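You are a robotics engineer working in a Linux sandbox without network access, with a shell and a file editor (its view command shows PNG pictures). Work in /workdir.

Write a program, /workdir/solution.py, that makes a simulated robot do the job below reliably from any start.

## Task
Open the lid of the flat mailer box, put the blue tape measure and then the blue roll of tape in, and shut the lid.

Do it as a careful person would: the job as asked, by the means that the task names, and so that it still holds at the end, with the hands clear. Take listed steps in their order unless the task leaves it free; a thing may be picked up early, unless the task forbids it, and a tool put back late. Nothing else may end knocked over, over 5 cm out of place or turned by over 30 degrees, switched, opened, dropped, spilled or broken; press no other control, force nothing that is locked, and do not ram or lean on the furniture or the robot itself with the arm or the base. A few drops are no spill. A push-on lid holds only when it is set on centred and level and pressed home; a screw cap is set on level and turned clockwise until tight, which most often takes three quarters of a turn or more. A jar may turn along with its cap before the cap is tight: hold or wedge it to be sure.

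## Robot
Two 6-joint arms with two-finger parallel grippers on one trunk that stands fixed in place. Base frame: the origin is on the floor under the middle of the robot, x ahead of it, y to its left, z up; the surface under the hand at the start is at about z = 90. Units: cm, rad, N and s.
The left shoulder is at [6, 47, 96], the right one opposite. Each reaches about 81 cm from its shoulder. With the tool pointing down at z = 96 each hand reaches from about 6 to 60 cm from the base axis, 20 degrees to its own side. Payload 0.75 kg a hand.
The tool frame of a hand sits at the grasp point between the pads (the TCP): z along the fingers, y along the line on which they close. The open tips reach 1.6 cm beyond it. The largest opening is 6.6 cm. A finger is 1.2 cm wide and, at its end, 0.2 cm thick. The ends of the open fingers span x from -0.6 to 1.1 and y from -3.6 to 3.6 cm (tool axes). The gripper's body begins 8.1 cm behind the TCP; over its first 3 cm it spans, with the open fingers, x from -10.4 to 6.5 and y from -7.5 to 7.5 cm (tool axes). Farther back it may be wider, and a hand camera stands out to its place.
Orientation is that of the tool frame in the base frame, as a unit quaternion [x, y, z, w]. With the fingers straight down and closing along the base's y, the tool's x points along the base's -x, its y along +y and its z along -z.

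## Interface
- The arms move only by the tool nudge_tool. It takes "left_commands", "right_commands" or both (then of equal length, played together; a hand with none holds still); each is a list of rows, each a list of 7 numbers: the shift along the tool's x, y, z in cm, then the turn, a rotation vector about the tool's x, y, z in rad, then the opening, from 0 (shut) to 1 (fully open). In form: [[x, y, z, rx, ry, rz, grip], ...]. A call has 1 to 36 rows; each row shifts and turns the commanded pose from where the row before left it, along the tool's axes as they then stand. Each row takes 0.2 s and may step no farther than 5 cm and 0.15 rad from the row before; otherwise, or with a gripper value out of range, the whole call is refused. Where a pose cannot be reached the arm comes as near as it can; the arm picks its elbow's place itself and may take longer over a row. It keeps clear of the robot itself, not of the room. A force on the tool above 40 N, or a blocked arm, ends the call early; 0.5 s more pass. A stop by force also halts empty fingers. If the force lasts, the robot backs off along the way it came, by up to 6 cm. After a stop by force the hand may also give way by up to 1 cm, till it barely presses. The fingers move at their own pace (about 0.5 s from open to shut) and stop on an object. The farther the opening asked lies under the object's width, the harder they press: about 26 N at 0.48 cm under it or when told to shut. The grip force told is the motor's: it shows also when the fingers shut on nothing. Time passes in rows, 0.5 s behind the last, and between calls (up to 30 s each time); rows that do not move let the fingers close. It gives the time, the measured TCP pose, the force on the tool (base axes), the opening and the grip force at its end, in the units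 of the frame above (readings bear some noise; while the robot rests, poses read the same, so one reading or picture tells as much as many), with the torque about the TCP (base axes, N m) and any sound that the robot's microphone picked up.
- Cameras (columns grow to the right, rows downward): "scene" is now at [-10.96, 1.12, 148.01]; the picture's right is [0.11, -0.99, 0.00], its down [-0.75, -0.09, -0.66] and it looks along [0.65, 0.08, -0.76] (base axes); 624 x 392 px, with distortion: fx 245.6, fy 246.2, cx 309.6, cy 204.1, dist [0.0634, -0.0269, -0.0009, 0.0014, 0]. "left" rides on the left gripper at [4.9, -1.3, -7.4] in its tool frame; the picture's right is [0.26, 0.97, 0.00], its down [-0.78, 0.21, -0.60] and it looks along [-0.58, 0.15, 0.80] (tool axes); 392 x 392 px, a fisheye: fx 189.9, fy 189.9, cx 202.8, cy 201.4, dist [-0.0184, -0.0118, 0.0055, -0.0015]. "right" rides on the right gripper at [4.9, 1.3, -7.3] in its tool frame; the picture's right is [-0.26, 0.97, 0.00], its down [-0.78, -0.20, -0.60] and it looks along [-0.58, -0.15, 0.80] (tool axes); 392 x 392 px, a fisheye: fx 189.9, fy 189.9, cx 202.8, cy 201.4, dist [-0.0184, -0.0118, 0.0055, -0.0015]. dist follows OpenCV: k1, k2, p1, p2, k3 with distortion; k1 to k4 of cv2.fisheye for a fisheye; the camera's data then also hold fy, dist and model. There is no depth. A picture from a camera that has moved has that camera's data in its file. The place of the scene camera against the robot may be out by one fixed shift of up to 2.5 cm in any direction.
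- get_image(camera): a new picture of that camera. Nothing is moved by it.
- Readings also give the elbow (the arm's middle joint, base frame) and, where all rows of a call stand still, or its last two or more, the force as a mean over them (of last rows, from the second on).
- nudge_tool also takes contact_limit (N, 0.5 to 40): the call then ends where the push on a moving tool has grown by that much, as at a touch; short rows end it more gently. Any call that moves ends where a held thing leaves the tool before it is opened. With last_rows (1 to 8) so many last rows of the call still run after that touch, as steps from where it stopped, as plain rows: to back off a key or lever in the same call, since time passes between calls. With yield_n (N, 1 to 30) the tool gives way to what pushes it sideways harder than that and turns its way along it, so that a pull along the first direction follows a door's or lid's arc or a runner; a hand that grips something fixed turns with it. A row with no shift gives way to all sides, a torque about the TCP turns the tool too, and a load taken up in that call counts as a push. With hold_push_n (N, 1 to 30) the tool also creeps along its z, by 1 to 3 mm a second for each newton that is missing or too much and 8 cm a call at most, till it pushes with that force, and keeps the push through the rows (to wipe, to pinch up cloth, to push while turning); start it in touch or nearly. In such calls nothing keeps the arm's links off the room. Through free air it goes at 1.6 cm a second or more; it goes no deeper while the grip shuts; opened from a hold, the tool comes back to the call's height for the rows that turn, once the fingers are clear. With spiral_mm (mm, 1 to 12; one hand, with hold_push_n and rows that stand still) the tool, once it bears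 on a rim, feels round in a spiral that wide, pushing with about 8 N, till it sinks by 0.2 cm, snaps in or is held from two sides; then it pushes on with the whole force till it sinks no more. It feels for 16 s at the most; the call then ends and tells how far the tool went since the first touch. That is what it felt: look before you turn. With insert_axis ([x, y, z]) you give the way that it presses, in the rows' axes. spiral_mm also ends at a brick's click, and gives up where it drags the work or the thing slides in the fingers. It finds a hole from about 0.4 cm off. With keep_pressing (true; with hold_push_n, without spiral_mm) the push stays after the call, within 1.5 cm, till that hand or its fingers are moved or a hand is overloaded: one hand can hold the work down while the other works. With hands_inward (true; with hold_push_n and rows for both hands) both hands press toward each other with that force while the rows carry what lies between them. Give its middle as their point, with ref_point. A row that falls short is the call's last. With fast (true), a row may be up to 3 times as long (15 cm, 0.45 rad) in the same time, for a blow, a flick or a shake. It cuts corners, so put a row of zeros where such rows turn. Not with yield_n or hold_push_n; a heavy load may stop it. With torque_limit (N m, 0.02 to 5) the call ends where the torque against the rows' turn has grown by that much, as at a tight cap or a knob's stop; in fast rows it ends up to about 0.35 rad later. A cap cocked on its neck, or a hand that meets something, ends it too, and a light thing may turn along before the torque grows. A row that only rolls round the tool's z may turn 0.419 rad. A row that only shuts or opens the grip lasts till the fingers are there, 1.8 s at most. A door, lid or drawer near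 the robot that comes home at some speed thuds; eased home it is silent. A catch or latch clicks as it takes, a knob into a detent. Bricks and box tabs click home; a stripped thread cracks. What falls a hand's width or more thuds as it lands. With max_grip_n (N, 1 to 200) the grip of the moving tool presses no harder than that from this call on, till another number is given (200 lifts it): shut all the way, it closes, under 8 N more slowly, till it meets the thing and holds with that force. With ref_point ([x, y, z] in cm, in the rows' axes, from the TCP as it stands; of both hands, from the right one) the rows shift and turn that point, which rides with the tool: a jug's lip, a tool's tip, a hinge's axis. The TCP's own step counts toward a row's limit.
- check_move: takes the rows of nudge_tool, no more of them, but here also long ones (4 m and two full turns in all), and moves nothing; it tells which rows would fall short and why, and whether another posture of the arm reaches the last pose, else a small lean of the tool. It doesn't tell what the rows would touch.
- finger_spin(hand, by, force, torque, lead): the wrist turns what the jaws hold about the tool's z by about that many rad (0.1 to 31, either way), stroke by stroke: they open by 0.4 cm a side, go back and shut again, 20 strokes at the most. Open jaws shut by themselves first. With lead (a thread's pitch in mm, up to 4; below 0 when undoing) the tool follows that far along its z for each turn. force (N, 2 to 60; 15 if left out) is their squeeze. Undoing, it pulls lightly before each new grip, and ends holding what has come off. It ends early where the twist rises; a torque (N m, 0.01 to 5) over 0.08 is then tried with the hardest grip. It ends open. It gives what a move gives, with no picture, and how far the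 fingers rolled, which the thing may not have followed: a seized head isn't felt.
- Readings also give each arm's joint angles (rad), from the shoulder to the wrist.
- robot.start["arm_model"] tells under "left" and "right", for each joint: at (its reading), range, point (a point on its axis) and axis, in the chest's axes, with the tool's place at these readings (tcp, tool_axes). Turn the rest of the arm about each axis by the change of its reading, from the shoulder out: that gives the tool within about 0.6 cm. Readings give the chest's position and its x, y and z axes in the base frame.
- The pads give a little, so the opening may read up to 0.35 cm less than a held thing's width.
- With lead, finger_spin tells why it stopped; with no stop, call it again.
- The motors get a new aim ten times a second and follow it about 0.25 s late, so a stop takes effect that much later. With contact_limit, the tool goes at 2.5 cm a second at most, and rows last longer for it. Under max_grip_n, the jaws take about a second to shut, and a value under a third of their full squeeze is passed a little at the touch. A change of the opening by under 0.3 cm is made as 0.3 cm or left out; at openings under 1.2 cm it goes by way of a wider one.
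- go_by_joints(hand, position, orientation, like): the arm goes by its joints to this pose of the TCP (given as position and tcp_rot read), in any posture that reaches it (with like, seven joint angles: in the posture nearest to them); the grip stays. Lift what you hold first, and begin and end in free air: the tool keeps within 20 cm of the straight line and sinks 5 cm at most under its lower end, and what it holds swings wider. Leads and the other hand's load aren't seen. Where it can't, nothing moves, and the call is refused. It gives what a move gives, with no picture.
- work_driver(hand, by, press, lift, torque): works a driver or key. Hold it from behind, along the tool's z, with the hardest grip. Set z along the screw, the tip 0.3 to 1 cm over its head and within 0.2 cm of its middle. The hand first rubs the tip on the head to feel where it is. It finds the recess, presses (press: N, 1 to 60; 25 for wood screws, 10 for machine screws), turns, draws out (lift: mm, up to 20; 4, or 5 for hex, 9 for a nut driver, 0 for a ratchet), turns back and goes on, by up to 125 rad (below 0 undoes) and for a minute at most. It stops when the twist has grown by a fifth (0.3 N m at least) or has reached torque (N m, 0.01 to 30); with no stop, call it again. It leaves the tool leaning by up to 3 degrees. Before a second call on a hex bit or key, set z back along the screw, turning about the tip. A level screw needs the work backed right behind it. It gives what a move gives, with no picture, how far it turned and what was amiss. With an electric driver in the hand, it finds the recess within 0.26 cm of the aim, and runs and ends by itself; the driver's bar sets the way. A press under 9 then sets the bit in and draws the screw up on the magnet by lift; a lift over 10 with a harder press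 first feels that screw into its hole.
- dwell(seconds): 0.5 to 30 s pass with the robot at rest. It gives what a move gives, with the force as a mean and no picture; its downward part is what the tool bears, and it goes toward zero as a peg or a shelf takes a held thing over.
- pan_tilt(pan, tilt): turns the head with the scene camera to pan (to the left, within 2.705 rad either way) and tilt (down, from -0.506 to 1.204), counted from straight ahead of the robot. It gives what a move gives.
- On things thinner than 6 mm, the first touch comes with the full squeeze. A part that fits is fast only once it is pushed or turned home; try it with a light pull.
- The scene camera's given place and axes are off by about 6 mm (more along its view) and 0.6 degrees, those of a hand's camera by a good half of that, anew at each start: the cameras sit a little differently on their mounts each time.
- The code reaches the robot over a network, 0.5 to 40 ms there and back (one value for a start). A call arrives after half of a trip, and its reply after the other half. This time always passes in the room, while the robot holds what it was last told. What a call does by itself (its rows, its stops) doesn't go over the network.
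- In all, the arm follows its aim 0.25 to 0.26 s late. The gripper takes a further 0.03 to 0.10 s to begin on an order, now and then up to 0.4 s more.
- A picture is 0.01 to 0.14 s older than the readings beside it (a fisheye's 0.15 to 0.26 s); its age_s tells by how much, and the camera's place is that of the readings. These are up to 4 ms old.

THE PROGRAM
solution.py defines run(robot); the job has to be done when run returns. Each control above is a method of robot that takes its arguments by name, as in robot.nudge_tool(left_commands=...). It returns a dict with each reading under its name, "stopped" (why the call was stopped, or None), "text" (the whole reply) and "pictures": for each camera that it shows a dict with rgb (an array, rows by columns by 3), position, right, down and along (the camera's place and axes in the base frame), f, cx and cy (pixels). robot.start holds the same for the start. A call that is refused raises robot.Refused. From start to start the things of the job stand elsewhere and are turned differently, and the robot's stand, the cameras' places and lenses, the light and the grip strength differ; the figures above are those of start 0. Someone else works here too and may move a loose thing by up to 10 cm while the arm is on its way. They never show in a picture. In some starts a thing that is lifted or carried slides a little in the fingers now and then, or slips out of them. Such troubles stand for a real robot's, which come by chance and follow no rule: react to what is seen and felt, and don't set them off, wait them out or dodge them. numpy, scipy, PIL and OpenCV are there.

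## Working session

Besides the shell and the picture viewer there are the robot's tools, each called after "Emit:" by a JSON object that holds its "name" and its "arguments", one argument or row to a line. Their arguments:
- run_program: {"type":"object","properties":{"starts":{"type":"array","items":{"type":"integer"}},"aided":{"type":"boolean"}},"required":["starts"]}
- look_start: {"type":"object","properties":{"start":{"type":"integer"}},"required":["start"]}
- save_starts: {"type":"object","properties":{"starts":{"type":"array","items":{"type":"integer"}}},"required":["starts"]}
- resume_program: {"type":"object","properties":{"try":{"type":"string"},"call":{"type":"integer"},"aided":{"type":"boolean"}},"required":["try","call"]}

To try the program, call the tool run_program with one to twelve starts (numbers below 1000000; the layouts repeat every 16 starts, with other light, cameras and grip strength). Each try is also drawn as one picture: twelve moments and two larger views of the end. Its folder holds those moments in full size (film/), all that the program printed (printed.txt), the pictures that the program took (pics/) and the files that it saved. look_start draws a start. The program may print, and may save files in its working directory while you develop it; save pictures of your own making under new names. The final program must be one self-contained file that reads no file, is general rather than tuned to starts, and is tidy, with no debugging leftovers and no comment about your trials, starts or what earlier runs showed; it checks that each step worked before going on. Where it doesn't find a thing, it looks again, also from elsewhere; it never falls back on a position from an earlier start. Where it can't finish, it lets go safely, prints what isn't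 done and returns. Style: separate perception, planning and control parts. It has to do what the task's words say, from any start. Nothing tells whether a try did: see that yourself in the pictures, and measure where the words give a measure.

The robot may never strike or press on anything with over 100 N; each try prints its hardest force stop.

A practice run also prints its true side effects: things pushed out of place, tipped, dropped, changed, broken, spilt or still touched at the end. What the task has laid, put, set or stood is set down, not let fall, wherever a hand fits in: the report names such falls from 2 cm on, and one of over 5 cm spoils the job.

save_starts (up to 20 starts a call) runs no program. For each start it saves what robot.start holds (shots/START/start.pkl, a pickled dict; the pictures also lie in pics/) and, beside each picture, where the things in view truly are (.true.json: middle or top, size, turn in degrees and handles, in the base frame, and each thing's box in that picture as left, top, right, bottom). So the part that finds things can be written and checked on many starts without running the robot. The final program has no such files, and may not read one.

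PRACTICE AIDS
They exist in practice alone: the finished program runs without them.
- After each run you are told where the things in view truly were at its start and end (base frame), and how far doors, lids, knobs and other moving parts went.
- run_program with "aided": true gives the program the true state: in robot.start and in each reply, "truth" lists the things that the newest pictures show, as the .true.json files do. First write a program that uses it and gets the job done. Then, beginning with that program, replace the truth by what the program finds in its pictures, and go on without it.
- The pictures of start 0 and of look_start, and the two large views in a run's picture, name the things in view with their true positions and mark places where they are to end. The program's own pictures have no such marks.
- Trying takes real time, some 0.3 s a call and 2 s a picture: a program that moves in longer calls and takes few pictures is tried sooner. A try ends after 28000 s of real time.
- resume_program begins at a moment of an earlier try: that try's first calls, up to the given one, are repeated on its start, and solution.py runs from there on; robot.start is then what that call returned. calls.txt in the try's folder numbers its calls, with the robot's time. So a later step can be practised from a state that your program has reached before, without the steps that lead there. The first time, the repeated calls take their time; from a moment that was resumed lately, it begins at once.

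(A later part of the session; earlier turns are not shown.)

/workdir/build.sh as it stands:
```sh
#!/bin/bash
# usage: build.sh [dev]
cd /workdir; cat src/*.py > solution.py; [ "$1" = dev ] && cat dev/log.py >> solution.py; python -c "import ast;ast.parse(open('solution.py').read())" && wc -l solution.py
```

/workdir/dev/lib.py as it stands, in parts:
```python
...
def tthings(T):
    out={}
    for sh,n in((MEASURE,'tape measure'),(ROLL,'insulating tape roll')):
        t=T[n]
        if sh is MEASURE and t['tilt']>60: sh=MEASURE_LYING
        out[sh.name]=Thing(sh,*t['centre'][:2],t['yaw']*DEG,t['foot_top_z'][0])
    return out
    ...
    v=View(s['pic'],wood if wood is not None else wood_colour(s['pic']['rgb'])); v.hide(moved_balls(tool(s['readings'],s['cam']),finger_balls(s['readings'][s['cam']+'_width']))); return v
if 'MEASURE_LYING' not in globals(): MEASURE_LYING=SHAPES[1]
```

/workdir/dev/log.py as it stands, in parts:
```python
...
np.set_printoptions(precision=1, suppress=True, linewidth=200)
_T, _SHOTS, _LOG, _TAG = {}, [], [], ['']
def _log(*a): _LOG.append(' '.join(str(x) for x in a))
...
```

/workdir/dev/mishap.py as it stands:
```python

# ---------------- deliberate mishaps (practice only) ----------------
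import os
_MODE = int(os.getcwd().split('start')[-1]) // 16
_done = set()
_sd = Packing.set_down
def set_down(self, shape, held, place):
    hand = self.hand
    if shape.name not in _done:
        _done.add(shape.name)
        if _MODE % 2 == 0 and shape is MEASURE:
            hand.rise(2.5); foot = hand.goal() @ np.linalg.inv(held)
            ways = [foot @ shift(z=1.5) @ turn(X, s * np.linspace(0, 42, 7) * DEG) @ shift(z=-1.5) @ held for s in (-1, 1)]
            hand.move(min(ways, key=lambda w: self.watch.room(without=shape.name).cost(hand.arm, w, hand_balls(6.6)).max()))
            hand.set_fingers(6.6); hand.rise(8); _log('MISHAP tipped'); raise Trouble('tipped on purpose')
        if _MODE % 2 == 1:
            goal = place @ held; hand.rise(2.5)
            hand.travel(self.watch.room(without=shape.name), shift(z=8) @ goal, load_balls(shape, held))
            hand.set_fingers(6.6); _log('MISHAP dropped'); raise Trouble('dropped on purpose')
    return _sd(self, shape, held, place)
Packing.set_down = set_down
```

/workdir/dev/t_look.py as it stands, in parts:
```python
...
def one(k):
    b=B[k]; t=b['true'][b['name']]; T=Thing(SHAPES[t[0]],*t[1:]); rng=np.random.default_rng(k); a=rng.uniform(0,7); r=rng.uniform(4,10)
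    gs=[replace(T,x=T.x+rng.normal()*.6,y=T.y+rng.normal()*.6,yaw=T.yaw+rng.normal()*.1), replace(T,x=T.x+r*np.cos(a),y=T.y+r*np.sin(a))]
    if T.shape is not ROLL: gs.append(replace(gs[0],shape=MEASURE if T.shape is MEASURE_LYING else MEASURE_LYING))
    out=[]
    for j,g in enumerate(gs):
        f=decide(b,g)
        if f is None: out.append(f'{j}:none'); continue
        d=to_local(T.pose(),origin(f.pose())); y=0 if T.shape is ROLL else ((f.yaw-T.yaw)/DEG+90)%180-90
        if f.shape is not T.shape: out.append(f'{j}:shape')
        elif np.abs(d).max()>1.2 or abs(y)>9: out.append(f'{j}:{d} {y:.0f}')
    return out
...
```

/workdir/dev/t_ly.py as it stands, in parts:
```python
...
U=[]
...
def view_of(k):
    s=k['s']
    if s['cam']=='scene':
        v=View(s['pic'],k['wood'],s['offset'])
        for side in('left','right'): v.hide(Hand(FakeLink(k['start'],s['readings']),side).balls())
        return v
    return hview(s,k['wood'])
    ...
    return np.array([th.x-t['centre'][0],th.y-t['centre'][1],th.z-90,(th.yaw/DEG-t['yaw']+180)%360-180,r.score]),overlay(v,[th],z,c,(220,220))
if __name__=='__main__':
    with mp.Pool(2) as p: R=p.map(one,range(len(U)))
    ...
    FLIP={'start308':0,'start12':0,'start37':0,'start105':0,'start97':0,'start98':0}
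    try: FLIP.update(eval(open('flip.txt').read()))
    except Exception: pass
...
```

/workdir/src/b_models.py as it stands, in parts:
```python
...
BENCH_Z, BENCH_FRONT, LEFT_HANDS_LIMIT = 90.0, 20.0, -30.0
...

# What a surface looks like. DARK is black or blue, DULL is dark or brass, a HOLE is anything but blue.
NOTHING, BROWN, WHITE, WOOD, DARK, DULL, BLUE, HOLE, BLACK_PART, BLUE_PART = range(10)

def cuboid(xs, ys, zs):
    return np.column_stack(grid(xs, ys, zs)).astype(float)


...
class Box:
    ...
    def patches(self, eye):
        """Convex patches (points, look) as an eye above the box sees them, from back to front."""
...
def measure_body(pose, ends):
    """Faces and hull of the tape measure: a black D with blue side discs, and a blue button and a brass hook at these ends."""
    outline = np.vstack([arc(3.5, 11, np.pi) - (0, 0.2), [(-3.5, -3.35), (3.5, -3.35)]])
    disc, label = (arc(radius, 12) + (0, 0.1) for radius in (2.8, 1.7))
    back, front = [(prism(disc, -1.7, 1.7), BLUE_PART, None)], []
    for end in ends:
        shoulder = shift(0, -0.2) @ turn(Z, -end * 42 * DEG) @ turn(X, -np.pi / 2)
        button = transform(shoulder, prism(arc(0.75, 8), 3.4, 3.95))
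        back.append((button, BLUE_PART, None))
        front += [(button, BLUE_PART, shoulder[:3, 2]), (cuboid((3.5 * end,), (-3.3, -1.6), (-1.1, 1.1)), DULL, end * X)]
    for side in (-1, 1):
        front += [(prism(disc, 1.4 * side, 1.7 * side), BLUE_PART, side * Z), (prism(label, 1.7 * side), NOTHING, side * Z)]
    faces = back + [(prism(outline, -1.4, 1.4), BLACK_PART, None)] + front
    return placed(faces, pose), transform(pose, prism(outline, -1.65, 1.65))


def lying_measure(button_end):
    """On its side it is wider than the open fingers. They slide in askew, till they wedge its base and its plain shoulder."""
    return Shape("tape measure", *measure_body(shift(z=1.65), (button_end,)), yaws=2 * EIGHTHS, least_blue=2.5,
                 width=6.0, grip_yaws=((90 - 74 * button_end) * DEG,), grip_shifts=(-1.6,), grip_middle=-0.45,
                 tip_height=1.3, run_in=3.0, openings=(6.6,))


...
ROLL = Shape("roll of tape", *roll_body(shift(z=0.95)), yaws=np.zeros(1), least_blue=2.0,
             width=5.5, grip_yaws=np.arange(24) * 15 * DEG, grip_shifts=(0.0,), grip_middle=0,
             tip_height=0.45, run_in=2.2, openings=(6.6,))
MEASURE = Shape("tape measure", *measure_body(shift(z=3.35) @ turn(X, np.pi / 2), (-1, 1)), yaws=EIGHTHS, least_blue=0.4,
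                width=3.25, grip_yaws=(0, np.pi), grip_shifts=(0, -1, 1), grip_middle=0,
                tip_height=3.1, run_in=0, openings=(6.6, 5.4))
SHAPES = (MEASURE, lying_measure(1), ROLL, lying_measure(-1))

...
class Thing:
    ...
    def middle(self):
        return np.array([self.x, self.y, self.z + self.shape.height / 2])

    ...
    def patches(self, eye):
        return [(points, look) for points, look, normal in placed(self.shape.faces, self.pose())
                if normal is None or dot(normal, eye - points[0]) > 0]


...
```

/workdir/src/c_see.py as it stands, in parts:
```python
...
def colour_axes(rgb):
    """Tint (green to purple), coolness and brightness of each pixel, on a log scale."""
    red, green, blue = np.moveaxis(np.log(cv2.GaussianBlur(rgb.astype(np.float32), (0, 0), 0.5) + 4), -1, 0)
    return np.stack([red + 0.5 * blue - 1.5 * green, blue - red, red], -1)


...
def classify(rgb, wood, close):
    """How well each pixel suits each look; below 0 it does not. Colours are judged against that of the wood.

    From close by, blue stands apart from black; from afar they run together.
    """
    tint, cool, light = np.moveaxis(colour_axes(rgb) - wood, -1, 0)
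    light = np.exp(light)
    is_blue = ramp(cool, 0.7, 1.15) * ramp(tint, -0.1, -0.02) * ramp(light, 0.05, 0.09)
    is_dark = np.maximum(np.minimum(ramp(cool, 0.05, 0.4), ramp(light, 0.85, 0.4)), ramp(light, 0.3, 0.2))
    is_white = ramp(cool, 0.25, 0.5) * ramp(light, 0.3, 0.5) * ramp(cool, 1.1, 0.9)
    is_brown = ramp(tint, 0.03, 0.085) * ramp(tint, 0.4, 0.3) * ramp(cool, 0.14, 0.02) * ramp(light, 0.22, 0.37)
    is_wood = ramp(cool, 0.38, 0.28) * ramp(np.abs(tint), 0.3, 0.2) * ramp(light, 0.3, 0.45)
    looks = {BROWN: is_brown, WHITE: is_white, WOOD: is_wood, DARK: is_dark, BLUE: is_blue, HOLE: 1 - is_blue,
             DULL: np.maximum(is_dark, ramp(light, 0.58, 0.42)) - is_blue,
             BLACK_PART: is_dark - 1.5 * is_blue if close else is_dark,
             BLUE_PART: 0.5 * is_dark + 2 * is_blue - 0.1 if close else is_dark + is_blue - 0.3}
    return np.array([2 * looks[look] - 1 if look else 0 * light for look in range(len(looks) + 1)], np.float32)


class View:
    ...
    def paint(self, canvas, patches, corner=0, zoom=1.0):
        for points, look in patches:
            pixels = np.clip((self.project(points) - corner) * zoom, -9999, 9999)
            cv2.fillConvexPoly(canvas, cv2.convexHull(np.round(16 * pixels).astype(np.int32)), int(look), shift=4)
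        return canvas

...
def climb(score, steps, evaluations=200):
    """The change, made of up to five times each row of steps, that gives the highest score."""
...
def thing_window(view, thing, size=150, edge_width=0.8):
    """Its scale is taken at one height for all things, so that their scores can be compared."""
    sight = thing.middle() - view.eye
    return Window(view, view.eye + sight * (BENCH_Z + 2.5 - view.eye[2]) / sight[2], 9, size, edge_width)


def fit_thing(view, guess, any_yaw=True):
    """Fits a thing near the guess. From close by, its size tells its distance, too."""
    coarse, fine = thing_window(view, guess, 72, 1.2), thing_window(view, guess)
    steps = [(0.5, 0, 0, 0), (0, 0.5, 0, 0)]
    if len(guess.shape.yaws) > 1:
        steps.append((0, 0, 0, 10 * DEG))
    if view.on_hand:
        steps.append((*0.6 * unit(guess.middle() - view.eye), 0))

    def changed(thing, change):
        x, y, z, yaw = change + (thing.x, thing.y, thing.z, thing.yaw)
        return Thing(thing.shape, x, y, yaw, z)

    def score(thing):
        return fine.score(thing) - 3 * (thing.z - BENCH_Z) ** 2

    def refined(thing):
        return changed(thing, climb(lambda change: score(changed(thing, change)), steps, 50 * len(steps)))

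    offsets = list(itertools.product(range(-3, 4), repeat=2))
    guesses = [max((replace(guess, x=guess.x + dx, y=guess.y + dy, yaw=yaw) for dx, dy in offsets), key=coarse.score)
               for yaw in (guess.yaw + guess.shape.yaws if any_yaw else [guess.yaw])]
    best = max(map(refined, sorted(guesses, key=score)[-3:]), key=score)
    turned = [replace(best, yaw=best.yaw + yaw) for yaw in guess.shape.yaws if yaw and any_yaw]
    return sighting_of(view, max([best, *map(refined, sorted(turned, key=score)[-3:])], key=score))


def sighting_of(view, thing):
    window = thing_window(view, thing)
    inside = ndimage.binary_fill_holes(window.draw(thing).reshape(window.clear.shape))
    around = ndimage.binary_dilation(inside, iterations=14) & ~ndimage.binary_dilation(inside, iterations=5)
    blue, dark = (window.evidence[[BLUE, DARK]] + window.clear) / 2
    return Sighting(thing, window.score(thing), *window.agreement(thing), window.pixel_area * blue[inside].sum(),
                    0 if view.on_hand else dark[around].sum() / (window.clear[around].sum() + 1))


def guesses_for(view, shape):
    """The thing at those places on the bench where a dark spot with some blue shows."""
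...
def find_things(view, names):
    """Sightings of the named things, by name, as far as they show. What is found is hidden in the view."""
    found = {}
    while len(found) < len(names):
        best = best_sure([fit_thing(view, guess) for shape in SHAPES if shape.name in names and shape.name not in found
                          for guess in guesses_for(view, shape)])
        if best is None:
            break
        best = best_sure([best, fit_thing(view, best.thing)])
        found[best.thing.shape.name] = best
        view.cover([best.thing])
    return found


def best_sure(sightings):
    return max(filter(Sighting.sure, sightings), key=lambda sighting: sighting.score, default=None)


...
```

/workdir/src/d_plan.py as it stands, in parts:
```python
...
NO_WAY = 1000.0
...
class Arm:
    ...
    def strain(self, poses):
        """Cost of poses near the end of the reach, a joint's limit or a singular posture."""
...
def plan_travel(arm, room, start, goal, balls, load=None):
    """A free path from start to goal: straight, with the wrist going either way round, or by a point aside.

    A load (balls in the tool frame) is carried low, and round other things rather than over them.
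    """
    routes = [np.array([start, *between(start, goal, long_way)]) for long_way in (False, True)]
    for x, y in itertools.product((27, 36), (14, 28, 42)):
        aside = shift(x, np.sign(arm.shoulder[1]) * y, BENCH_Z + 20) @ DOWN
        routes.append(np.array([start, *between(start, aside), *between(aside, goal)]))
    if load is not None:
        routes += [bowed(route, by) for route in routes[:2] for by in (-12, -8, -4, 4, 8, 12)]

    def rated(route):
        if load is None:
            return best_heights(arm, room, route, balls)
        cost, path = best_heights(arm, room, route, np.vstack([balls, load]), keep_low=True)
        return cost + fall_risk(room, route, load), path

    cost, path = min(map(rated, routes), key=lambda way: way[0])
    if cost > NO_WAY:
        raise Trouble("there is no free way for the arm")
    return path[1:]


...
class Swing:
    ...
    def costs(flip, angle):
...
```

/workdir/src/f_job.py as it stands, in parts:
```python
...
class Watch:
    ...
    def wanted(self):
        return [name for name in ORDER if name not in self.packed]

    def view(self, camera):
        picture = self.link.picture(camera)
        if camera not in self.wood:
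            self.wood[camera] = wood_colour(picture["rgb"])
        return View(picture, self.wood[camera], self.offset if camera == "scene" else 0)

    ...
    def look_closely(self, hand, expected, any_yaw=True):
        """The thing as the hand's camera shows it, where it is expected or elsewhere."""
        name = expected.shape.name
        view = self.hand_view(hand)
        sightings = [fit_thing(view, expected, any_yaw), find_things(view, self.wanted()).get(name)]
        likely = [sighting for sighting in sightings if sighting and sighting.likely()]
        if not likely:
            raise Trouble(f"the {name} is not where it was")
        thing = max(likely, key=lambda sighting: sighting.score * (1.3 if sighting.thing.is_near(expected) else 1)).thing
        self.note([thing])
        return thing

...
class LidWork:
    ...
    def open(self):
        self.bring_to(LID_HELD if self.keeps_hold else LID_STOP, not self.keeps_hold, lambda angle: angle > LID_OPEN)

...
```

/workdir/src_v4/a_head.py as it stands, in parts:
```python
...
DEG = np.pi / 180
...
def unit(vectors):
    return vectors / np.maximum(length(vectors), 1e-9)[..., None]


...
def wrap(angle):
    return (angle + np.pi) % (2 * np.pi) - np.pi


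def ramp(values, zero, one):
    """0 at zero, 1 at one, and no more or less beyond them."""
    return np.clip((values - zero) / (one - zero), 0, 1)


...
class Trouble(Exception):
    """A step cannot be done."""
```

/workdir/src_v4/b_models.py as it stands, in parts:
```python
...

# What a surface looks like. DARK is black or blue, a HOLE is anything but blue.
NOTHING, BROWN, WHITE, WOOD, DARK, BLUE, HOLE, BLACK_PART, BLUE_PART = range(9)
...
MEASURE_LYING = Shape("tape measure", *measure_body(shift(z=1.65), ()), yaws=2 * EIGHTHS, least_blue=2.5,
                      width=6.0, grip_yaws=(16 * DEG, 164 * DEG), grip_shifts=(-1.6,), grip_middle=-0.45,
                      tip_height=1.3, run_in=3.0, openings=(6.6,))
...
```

View /workdir/dev/m0.png

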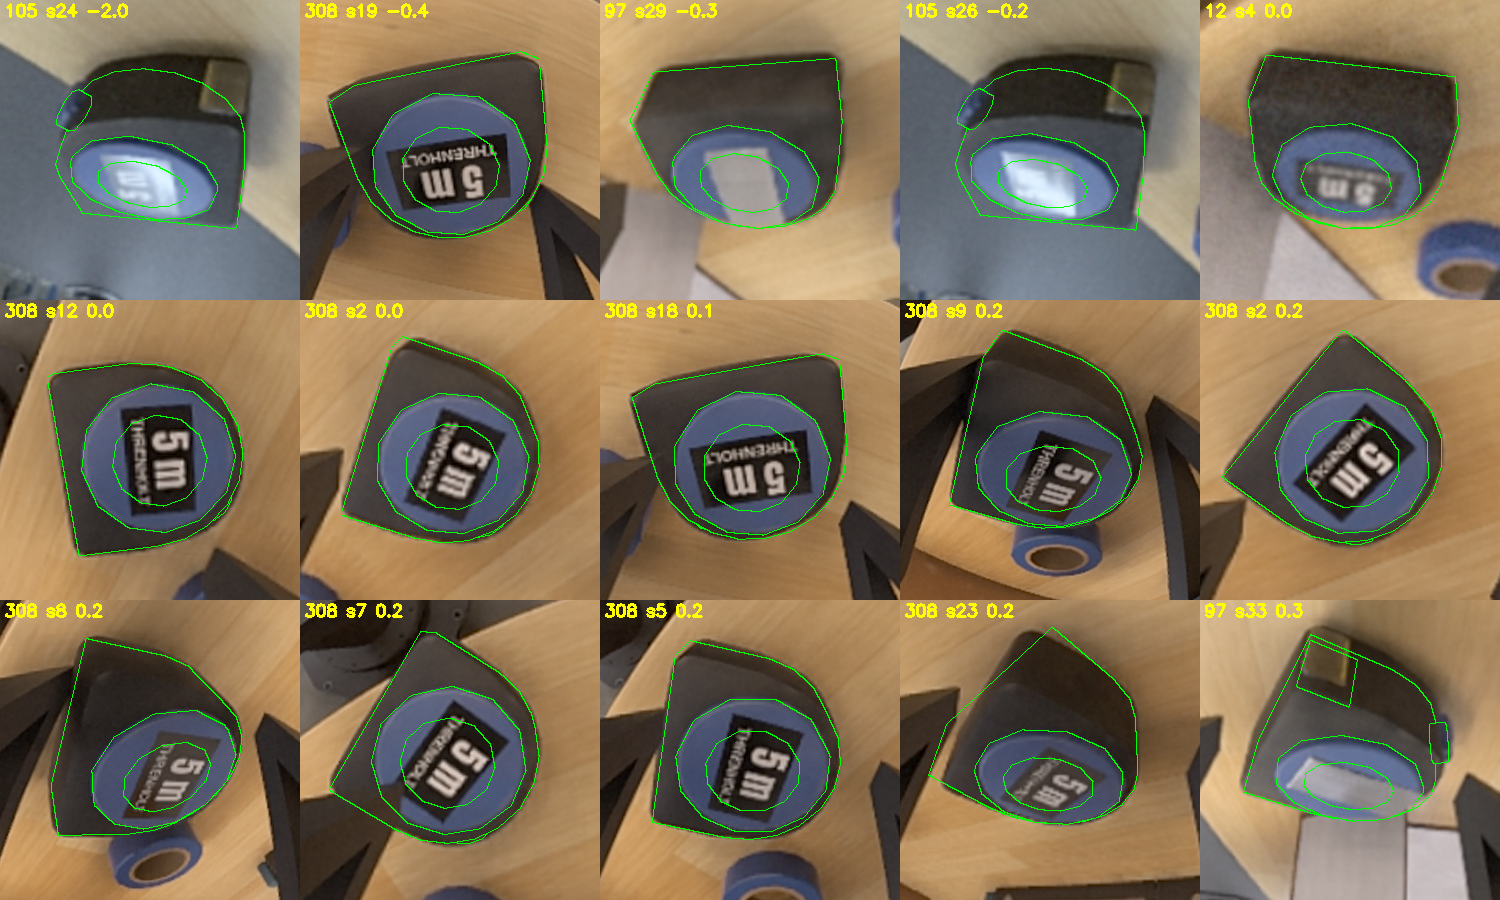

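```bash
cd /workdir/dev && cat > t_ly4.py <<'E'
exec(open('t_ly.py').read().split("if __name__")[0])
FLIP=eval(open('flip.txt').read())
def two(j):
    k=U[j]; t=k['t']; v=view_of(k); y=(t['yaw']+FLIP.get(k['run'][4:],0))*DEG
    true=3 if k['run'][4:] in('start97','start98') else 1
    th=fit_thing(v,Thing(SHAPES[true],*t['centre'][:2],y),any_yaw=False).thing
    c=v.paint(np.zeros_like(v.clear),th.patches(v.eye))*v.clear
    col=colour_axes(k['s']['pic']['rgb'])-k['wood']; col[...,2]=np.exp(col[...,2])
    hook=ndimage.binary_erosion(c==DULL,iterations=3); body=ndimage.binary_erosion(c==BLACK_PART,iterations=3)
    ring=ndimage.binary_dilation(c>0,iterations=8)&~ndimage.binary_dilation(c>0,iterations=3)&(v.clear>0)&(col[...,2]<0.65)
    if hook.sum()<25: return None
    q=lambda m: np.percentile(col[m],[15,50,85],axis=0).T.round(2).tolist() if m.sum()>5 else None
    return k['run'],k['i'],hook.sum(),q(hook),q(body),q(ring)
J=[j for j,k in enumerate(U) if k['s']['cam']!='scene']
with mp.Pool(2) as p: R=[r for r in p.map(two,J) if r]
for r in R[::2]: print(*r[:3],'\n  hook',r[3],'\n  body',r[4],'\n  shad',r[5])
E
python t_ly4.py
```

```text
016_start37 20 75 
  hook [[-0.05, -0.0, 0.07], [-0.27, -0.1, 0.1], [0.14, 0.25, 0.34]] 
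  body [[0.02, 0.04, 0.07], [0.16, 0.47, 0.52], [0.15, 0.18, 0.23]] 
  shad [[0.01, 0.03, 0.04], [-0.18, -0.03, 0.69], [0.23, 0.47, 0.6]]
016_start37 24 115 
  hook [[-0.04, 0.02, 0.07], [-0.15, -0.02, 0.13], [0.15, 0.27, 0.36]] 
  body [[0.02, 0.05, 0.08], [0.18, 0.45, 0.52], [0.17, 0.19, 0.22]] 
  shad [[0.01, 0.03, 0.05], [-0.18, -0.09, 0.62], [0.29, 0.47, 0.6]]
031_start308 48 75 
  hook [[-0.01, 0.06, 0.09], [-0.01, 0.19, 0.38], [0.18, 0.35, 0.43]] 
  body [[0.04, 0.07, 0.11], [0.4, 0.51, 0.55], [0.17, 0.19, 0.21]] 
  shad [[0.03, 0.04, 0.07], [-0.14, 0.02, 0.64], [0.23, 0.51, 0.61]]
031_start308 53 62 
  hook [[0.0, 0.08, 0.1], [-0.09, 0.11, 0.27], [0.21, 0.36, 0.42]] 
  body [[0.05, 0.07, 0.11], [0.41, 0.51, 0.55], [0.18, 0.21, 0.24]] 
  shad [[0.03, 0.04, 0.07], [-0.14, 0.08, 0.64], [0.24, 0.52, 0.6]]
031_start308 60 64 
  hook [[0.02, 0.09, 0.12], [-0.04, 0.15, 0.31], [0.19, 0.34, 0.41]] 
  body [[0.04, 0.07, 0.11], [0.44, 0.52, 0.57], [0.18, 0.2, 0.24]] 
  shad [[0.02, 0.04, 0.06], [-0.14, 0.18, 0.64], [0.23, 0.51, 0.61]]
032_start308 15 74 
  hook [[0.01, 0.06, 0.08], [0.06, 0.24, 0.32], [0.22, 0.33, 0.39]] 
  body [[0.04, 0.07, 0.1], [0.44, 0.51, 0.55], [0.16, 0.17, 0.2]] 
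  shad [[0.03, 0.04, 0.07], [-0.12, 0.03, 0.61], [0.23, 0.52, 0.62]]
033_start105 20 184 
  hook [[-0.04, 0.01, 0.06], [-0.2, -0.1, 0.18], [0.12, 0.25, 0.33]] 
  body [[0.01, 0.04, 0.09], [0.21, 0.35, 0.7], [0.12, 0.14, 0.27]] 
  shad [[-0.0, 0.01, 0.03], [0.11, 0.69, 0.74], [0.27, 0.36, 0.49]]
033_start105 24 234 
  hook [[-0.04, 0.0, 0.06], [-0.12, 0.01, 0.15], [0.11, 0.26, 0.36]] 
  body [[0.0, 0.03, 0.08], [0.12, 0.54, 0.7], [0.13, 0.22, 0.27]] 
  shad [[-0.0, 0.02, 0.04], [0.1, 0.73, 0.79], [0.36, 0.45, 0.52]]
033_start105 27 596 
  hook [[-0.04, 0.01, 0.06], [-0.1, 0.06, 0.13], [0.11, 0.27, 0.34]] 
  body [[0.0, 0.04, 0.09], [0.06, 0.19, 0.68], [0.12, 0.13, 0.24]] 
  shad [[-0.0, 0.01, 0.04], [0.01, 0.76, 0.79], [0.38, 0.45, 0.58]]
033_start105 41 193 
  hook [[-0.03, 0.01, 0.07], [-0.09, 0.04, 0.15], [0.11, 0.2, 0.35]] 
  body [[0.0, 0.04, 0.09], [0.1, 0.27, 0.66], [0.12, 0.14, 0.22]] 
  shad [[-0.0, 0.01, 0.03], [0.03, 0.74, 0.8], [0.31, 0.39, 0.55]]
033_start97 20 131 
  hook [[-0.05, 0.01, 0.05], [-0.07, -0.01, 0.2], [0.26, 0.31, 0.35]] 
  body [[0.02, 0.04, 0.07], [0.16, 0.47, 0.53], [0.15, 0.18, 0.23]] 
  shad [[0.01, 0.02, 0.05], [-0.1, 0.08, 1.18], [0.27, 0.46, 0.62]]
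033_start97 25 129 
  hook [[-0.05, 0.01, 0.05], [-0.15, -0.06, 0.12], [0.2, 0.35, 0.4]] 
  body [[0.02, 0.04, 0.07], [0.11, 0.48, 0.55], [0.17, 0.23, 0.31]] 
  shad [[0.02, 0.03, 0.04], [-0.05, 0.07, 0.68], [0.46, 0.58, 0.63]]
033_start97 30 144 
  hook [[-0.02, 0.02, 0.07], [-0.15, 0.0, 0.21], [0.21, 0.34, 0.38]] 
  body [[0.02, 0.04, 0.09], [0.13, 0.5, 0.54], [0.17, 0.27, 0.36]] 
  shad [[0.02, 0.05, 0.07], [-0.13, 0.16, 0.66], [0.36, 0.52, 0.63]]
033_start98 20 70 
  hook [[-0.06, 0.05, 0.08], [-0.16, 0.02, 0.31], [0.2, 0.34, 0.42]] 
  body [[0.03, 0.05, 0.07], [0.39, 0.49, 0.52], [0.19, 0.23, 0.25]] 
  shad [[0.02, 0.03, 0.05], [-0.12, 0.08, 0.62], [0.48, 0.59, 0.63]]
```

```bash
cd /workdir && python - <<'E'
p='/workdir/src/b_models.py'; s=open(p).read()
s=s.replace("DARK is black or blue, DULL is dark or brass, a HOLE","DARK is black or blue, a HOLE").replace("DARK, DULL, BLUE,","DARK, BRASS, BLUE,")
s=s.replace('''        front += [(button, BLUE_PART, shoulder[:3, 2]), (cuboid((3.5 * end,), (-3.3, -1.6), (-1.1, 1.1)), DULL, end * X)]
''','''        hook = cuboid((3.5 * end,), (-3.1, -1.6), (-0.95, 0.95))
        front += [(button, BLUE_PART, shoulder[:3, 2]), (hook, BRASS if len(ends) == 1 else NOTHING, end * X)]
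''')
open(p,'w').write(s)
p='/workdir/src/c_see.py'; s=open(p).read()
s=s.replace('''             DULL: np.maximum(is_dark, ramp(light, 0.58, 0.42)) - is_blue,
''','''             BRASS: ramp(cool, 0.45, 0.25) * ramp(light, 0.58, 0.45) * ramp(light, 0.13, 0.21),
''')
open(p,'w').write(s)
E
cd dev; python t_ly3.py
```

```text
true side wins 79 of 87 margins [-0.97  0.12  0.82  1.73  2.37] yaw err >10: 7 rms 4.417951677684093
033_start105 20 [31.08 34.32] [164. -94.]
033_start105 24 [28.11 30.85] [ 60. 107.]
033_start105 26 [29.65 32.09] [ 62. -88.]
031_start308 61 [33.98 35.55] [116.   8.]
033_start105 21 [25.2  26.33] [156.  19.]
033_start97 29 [37.   37.59] [2. 6.]
029_start308 19 [43.77 44.2 ] [-2.  0.]
015_start12 4 [34.56 34.56] [1. 1.]
029_start308 17 [46.67 46.59] [2. 2.]
030_start308 2 [47.7  47.56] [ 1. -3.]
029_start308 18 [47.01 46.87] [-1. -1.]
033_start97 33 [30.35 30.13] [ 9. 96.]
029_start308 7 [40.22 39.96] [ 2. -2.]
029_start308 2 [48.94 48.68] [0. 0.]
029_start308 8 [44.41 44.12] [-0. -1.]
```

```bash
cd /workdir && sed -i 's/\*map(refined, sorted(turned, key=score)\[-3:\])\]/*map(refined, turned)]/' src/c_see.py && grep -n "turned" src/c_see.py && cd dev && time python t_ly3.py
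```

```text
280:    turned = [replace(best, yaw=best.yaw + yaw) for yaw in guess.shape.yaws if yaw and any_yaw]
281:    return sighting_of(view, max([best, *map(refined, turned)], key=score))
true side wins 84 of 87 margins [0.13 0.25 1.   1.87 2.4 ] yaw err >10: 1 rms 3.585421605234506
029_start308 19 [44.05 44.23] [1. 1.]
033_start97 29 [37.44 37.59] [-1.  6.]
015_start12 4 [34.56 34.56] [1. 1.]
029_start308 17 [46.67 46.59] [2. 2.]
030_start308 2 [47.84 47.72] [ 2. -2.]
029_start308 18 [47.05 46.87] [-1. -1.]
029_start308 2 [48.89 48.68] [0. 0.]
033_start97 33 [30.35 30.13] [ 9. 96.]
032_start308 18 [28.61 28.37] [-28. -46.]
029_start308 7 [40.22 39.96] [ 2. -2.]
029_start308 8 [44.41 44.12] [-0. -1.]
029_start308 12 [49.03 48.7 ] [-0. -1.]
030_start308 5 [44.19 43.76] [-0. -2.]
029_start308 9 [41.78 41.29] [ 2. -2.]
033_start97 30 [35.31 34.7 ] [ 7. 97.]
real	2m0.188s
user	3m41.373s
sys	0m0.910s
```

```bash
cd /workdir && python - <<'E'
p='/workdir/src/c_see.py'; s=open(p).read()
old=s[s.index("def fit_thing("):s.index("def sighting_of(")]
new='''def fit_from(view, guesses):
    """The best of the fits that begin at these guesses for one place. From close by, its size tells its distance, too."""
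    window = thing_window(view, guesses[0])
    steps = [(0.5, 0, 0, 0), (0, 0.5, 0, 0)]
    if len(guesses[0].shape.yaws) > 1:
        steps.append((0, 0, 0, 10 * DEG))
    if view.on_hand:
        steps.append((*0.6 * unit(guesses[0].middle() - view.eye), 0))

    def changed(thing, change):
        x, y, z, yaw = change + (thing.x, thing.y, thing.z, thing.yaw)
        return Thing(thing.shape, x, y, yaw, z)

    def score(thing):
        return window.score(thing) - 3 * (thing.z - BENCH_Z) ** 2

    def refined(thing):
        return changed(thing, climb(lambda change: score(changed(thing, change)), steps, 50 * len(steps)))

    return sighting_of(view, max(map(refined, guesses), key=score))


def fit_near(view, guess, turns):
    """Fits a thing within a few cm of the guess, turned from it by about one of these angles."""
    coarse, fine = thing_window(view, guess, 72, 1.2), thing_window(view, guess)
    offsets = list(itertools.product(range(-3, 4), repeat=2))
    guesses = [max((replace(guess, x=guess.x + dx, y=guess.y + dy, yaw=yaw) for dx, dy in offsets), key=coarse.score)
               for yaw in guess.yaw + np.asarray(turns)]
    return fit_from(view, sorted(guesses, key=fine.score, reverse=True)[:3])


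def fit_thoroughly(view, guess):
    """Finds a thing's place, and there tries each of its yaws, and both sides that it may lie on."""
    thing = fit_near(view, guess, guess.shape.yaws).thing
    shapes = MEASURE_LYING if thing.shape in MEASURE_LYING else [thing.shape]
    return fit_from(view, [replace(thing, shape=shape, yaw=thing.yaw + yaw) for shape in shapes for yaw in shape.yaws])


'''
s=s.replace(old,new)
s=s.replace('''        best = best_sure([fit_thing(view, guess) for shape in SHAPES if shape.name in names and shape.name not in found
                          for guess in guesses_for(view, shape)])''','''        shapes = [shape for shape in (MEASURE, MEASURE_LYING[0], ROLL) if shape.name in names and shape.name not in found]
        best = best_sure([fit_near(view, guess, shape.yaws) for shape in shapes for guess in guesses_for(view, shape)])''')
s=s.replace("best = best_sure([best, fit_thing(view, best.thing)])","best = best_sure([best, fit_thoroughly(view, best.thing)])")
open(p,'w').write(s)
p='/workdir/src/b_models.py'; s=open(p).read()
s=s.replace("SHAPES = (MEASURE, lying_measure(1), ROLL, lying_measure(-1))","MEASURE_LYING = (lying_measure(1), lying_measure(-1))")
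open(p,'w').write(s)
p='/workdir/src/f_job.py'; s=open(p).read()
s=s.replace('''        sightings = [fit_thing(view, expected, any_yaw), find_things(view, self.wanted()).get(name)]
''','''        sightings = [fit_thoroughly(view, expected) if any_yaw else fit_near(view, expected, [0]),
                     find_things(view, self.wanted()).get(name)]
''')
open(p,'w').write(s)
p='/workdir/src/d_plan.py'; s=open(p).read()
s=s.replace('''    if cost > NO_WAY:
        raise Trouble("there is no free way for the arm")''','''    if cost > NO_WAY > arm.strain(start):
        raise Trouble("there is no free way for the arm")''')
s=s.replace('''    A load (balls in the tool frame) is carried low, and round other things rather than over them.
''','''    A load (balls in the tool frame) is carried low, and round other things rather than over them.
    Out of a strained posture the best way is taken, whatever it costs.
''')
open(p,'w').write(s)
p='/workdir/dev/lib.py'; s=open(p).read()
s=s.replace("if 'MEASURE_LYING' not in globals(): MEASURE_LYING=SHAPES[1]\n","if 'SHAPES' not in globals():\n    SHAPES=(MEASURE,MEASURE_LYING[0],ROLL,MEASURE_LYING[1]); LY=MEASURE_LYING[0]\nelse: LY=SHAPES[1]\n").replace("sh=MEASURE_LYING\n","sh=LY\n")
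open(p,'w').write(s)
p='/workdir/dev/log.py'; s=open(p).read()
s=s.replace("_T, _SHOTS,","SHAPES = (MEASURE, MEASURE_LYING[0], ROLL, MEASURE_LYING[1])\n_T, _SHOTS,",1)
open(p,'w').write(s)
p='/workdir/dev/t_look.py'; s=open(p).read()
s=s.replace("shape=MEASURE if T.shape is MEASURE_LYING else MEASURE_LYING","shape=MEASURE if T.shape is LY else LY")
open(p,'w').write(s)
E
cd dev; cat > t_ly5.py <<'E'
exec(open('t_ly.py').read().split("if __name__")[0])
import time
FLIP=eval(open('flip.txt').read())
def two(j):
    k=U[j]; t=k['t']; v=view_of(k); y=(t['yaw']+FLIP.get(k['run'][4:],0))*DEG; rng=np.random.default_rng(j)
    true=SHAPES[3 if k['run'][4:] in('start97','start98') else 1]; t0=time.process_time()
    r=find_things(v,[MEASURE.name]).get(MEASURE.name)
    if r is None: return 'none',0
    th=r.thing; e=wrap(th.yaw-y)/DEG; d=np.hypot(th.x-t['centre'][0],th.y-t['centre'][1])
    return ('standing' if th.shape is MEASURE else 'far' if d>2 else 'yaw%d'%e if abs(e)>12 else 'side' if th.shape is not true else 'ok'),time.process_time()-t0
with mp.Pool(2) as p: R=p.map(two,range(len(U)))
for cam in ('left','scene'):
    I=[j for j,k in enumerate(U) if k['s']['cam']==cam]
    print(cam,len(I),'cpu %.1f'%np.mean([R[j][1] for j in I]),[(U[j]['run'][:3]+U[j]['run'][9:],U[j]['i'],R[j][0]) for j in I if R[j][0]!='ok'])
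E
time python t_ly5.py; time python t_scene.py "[None]"
```

```text
left 89 cpu 5.0 [('029308', 4, 'yaw20'), ('029308', 12, 'side'), ('029308', 19, 'side'), ('030308', 3, 'none'), ('031308', 5, 'none'), ('03397', 29, 'side')]
scene 26 cpu 4.3 [('01637', 19, 'yaw-78'), ('031308', 26, 'side'), ('031308', 33, 'side'), ('032308', 75, 'side'), ('03397', 19, 'side'), ('03397', 24, 'yaw13'), ('03397', 28, 'yaw-86')]
variant None
  tape measure missing [] wrong [] rms [0.43 0.28 3.51] max [1.11 0.66 9.14] min [12.3   0.44  0.44]
  roll of tape missing [] wrong [] rms [0.33 0.23 0.  ] max [1.04 0.51 0.  ] min [10.2   0.84  1.81]
real	4m59.345s
user	9m25.254s
sys	0m1.291s

real	1m58.146s
user	3m48.387s
sys	0m0.715s
```

```bash
cd /workdir && ./build.sh dev && cat dev/mishap.py >> solution.py
```

```text
1683 solution.py
```

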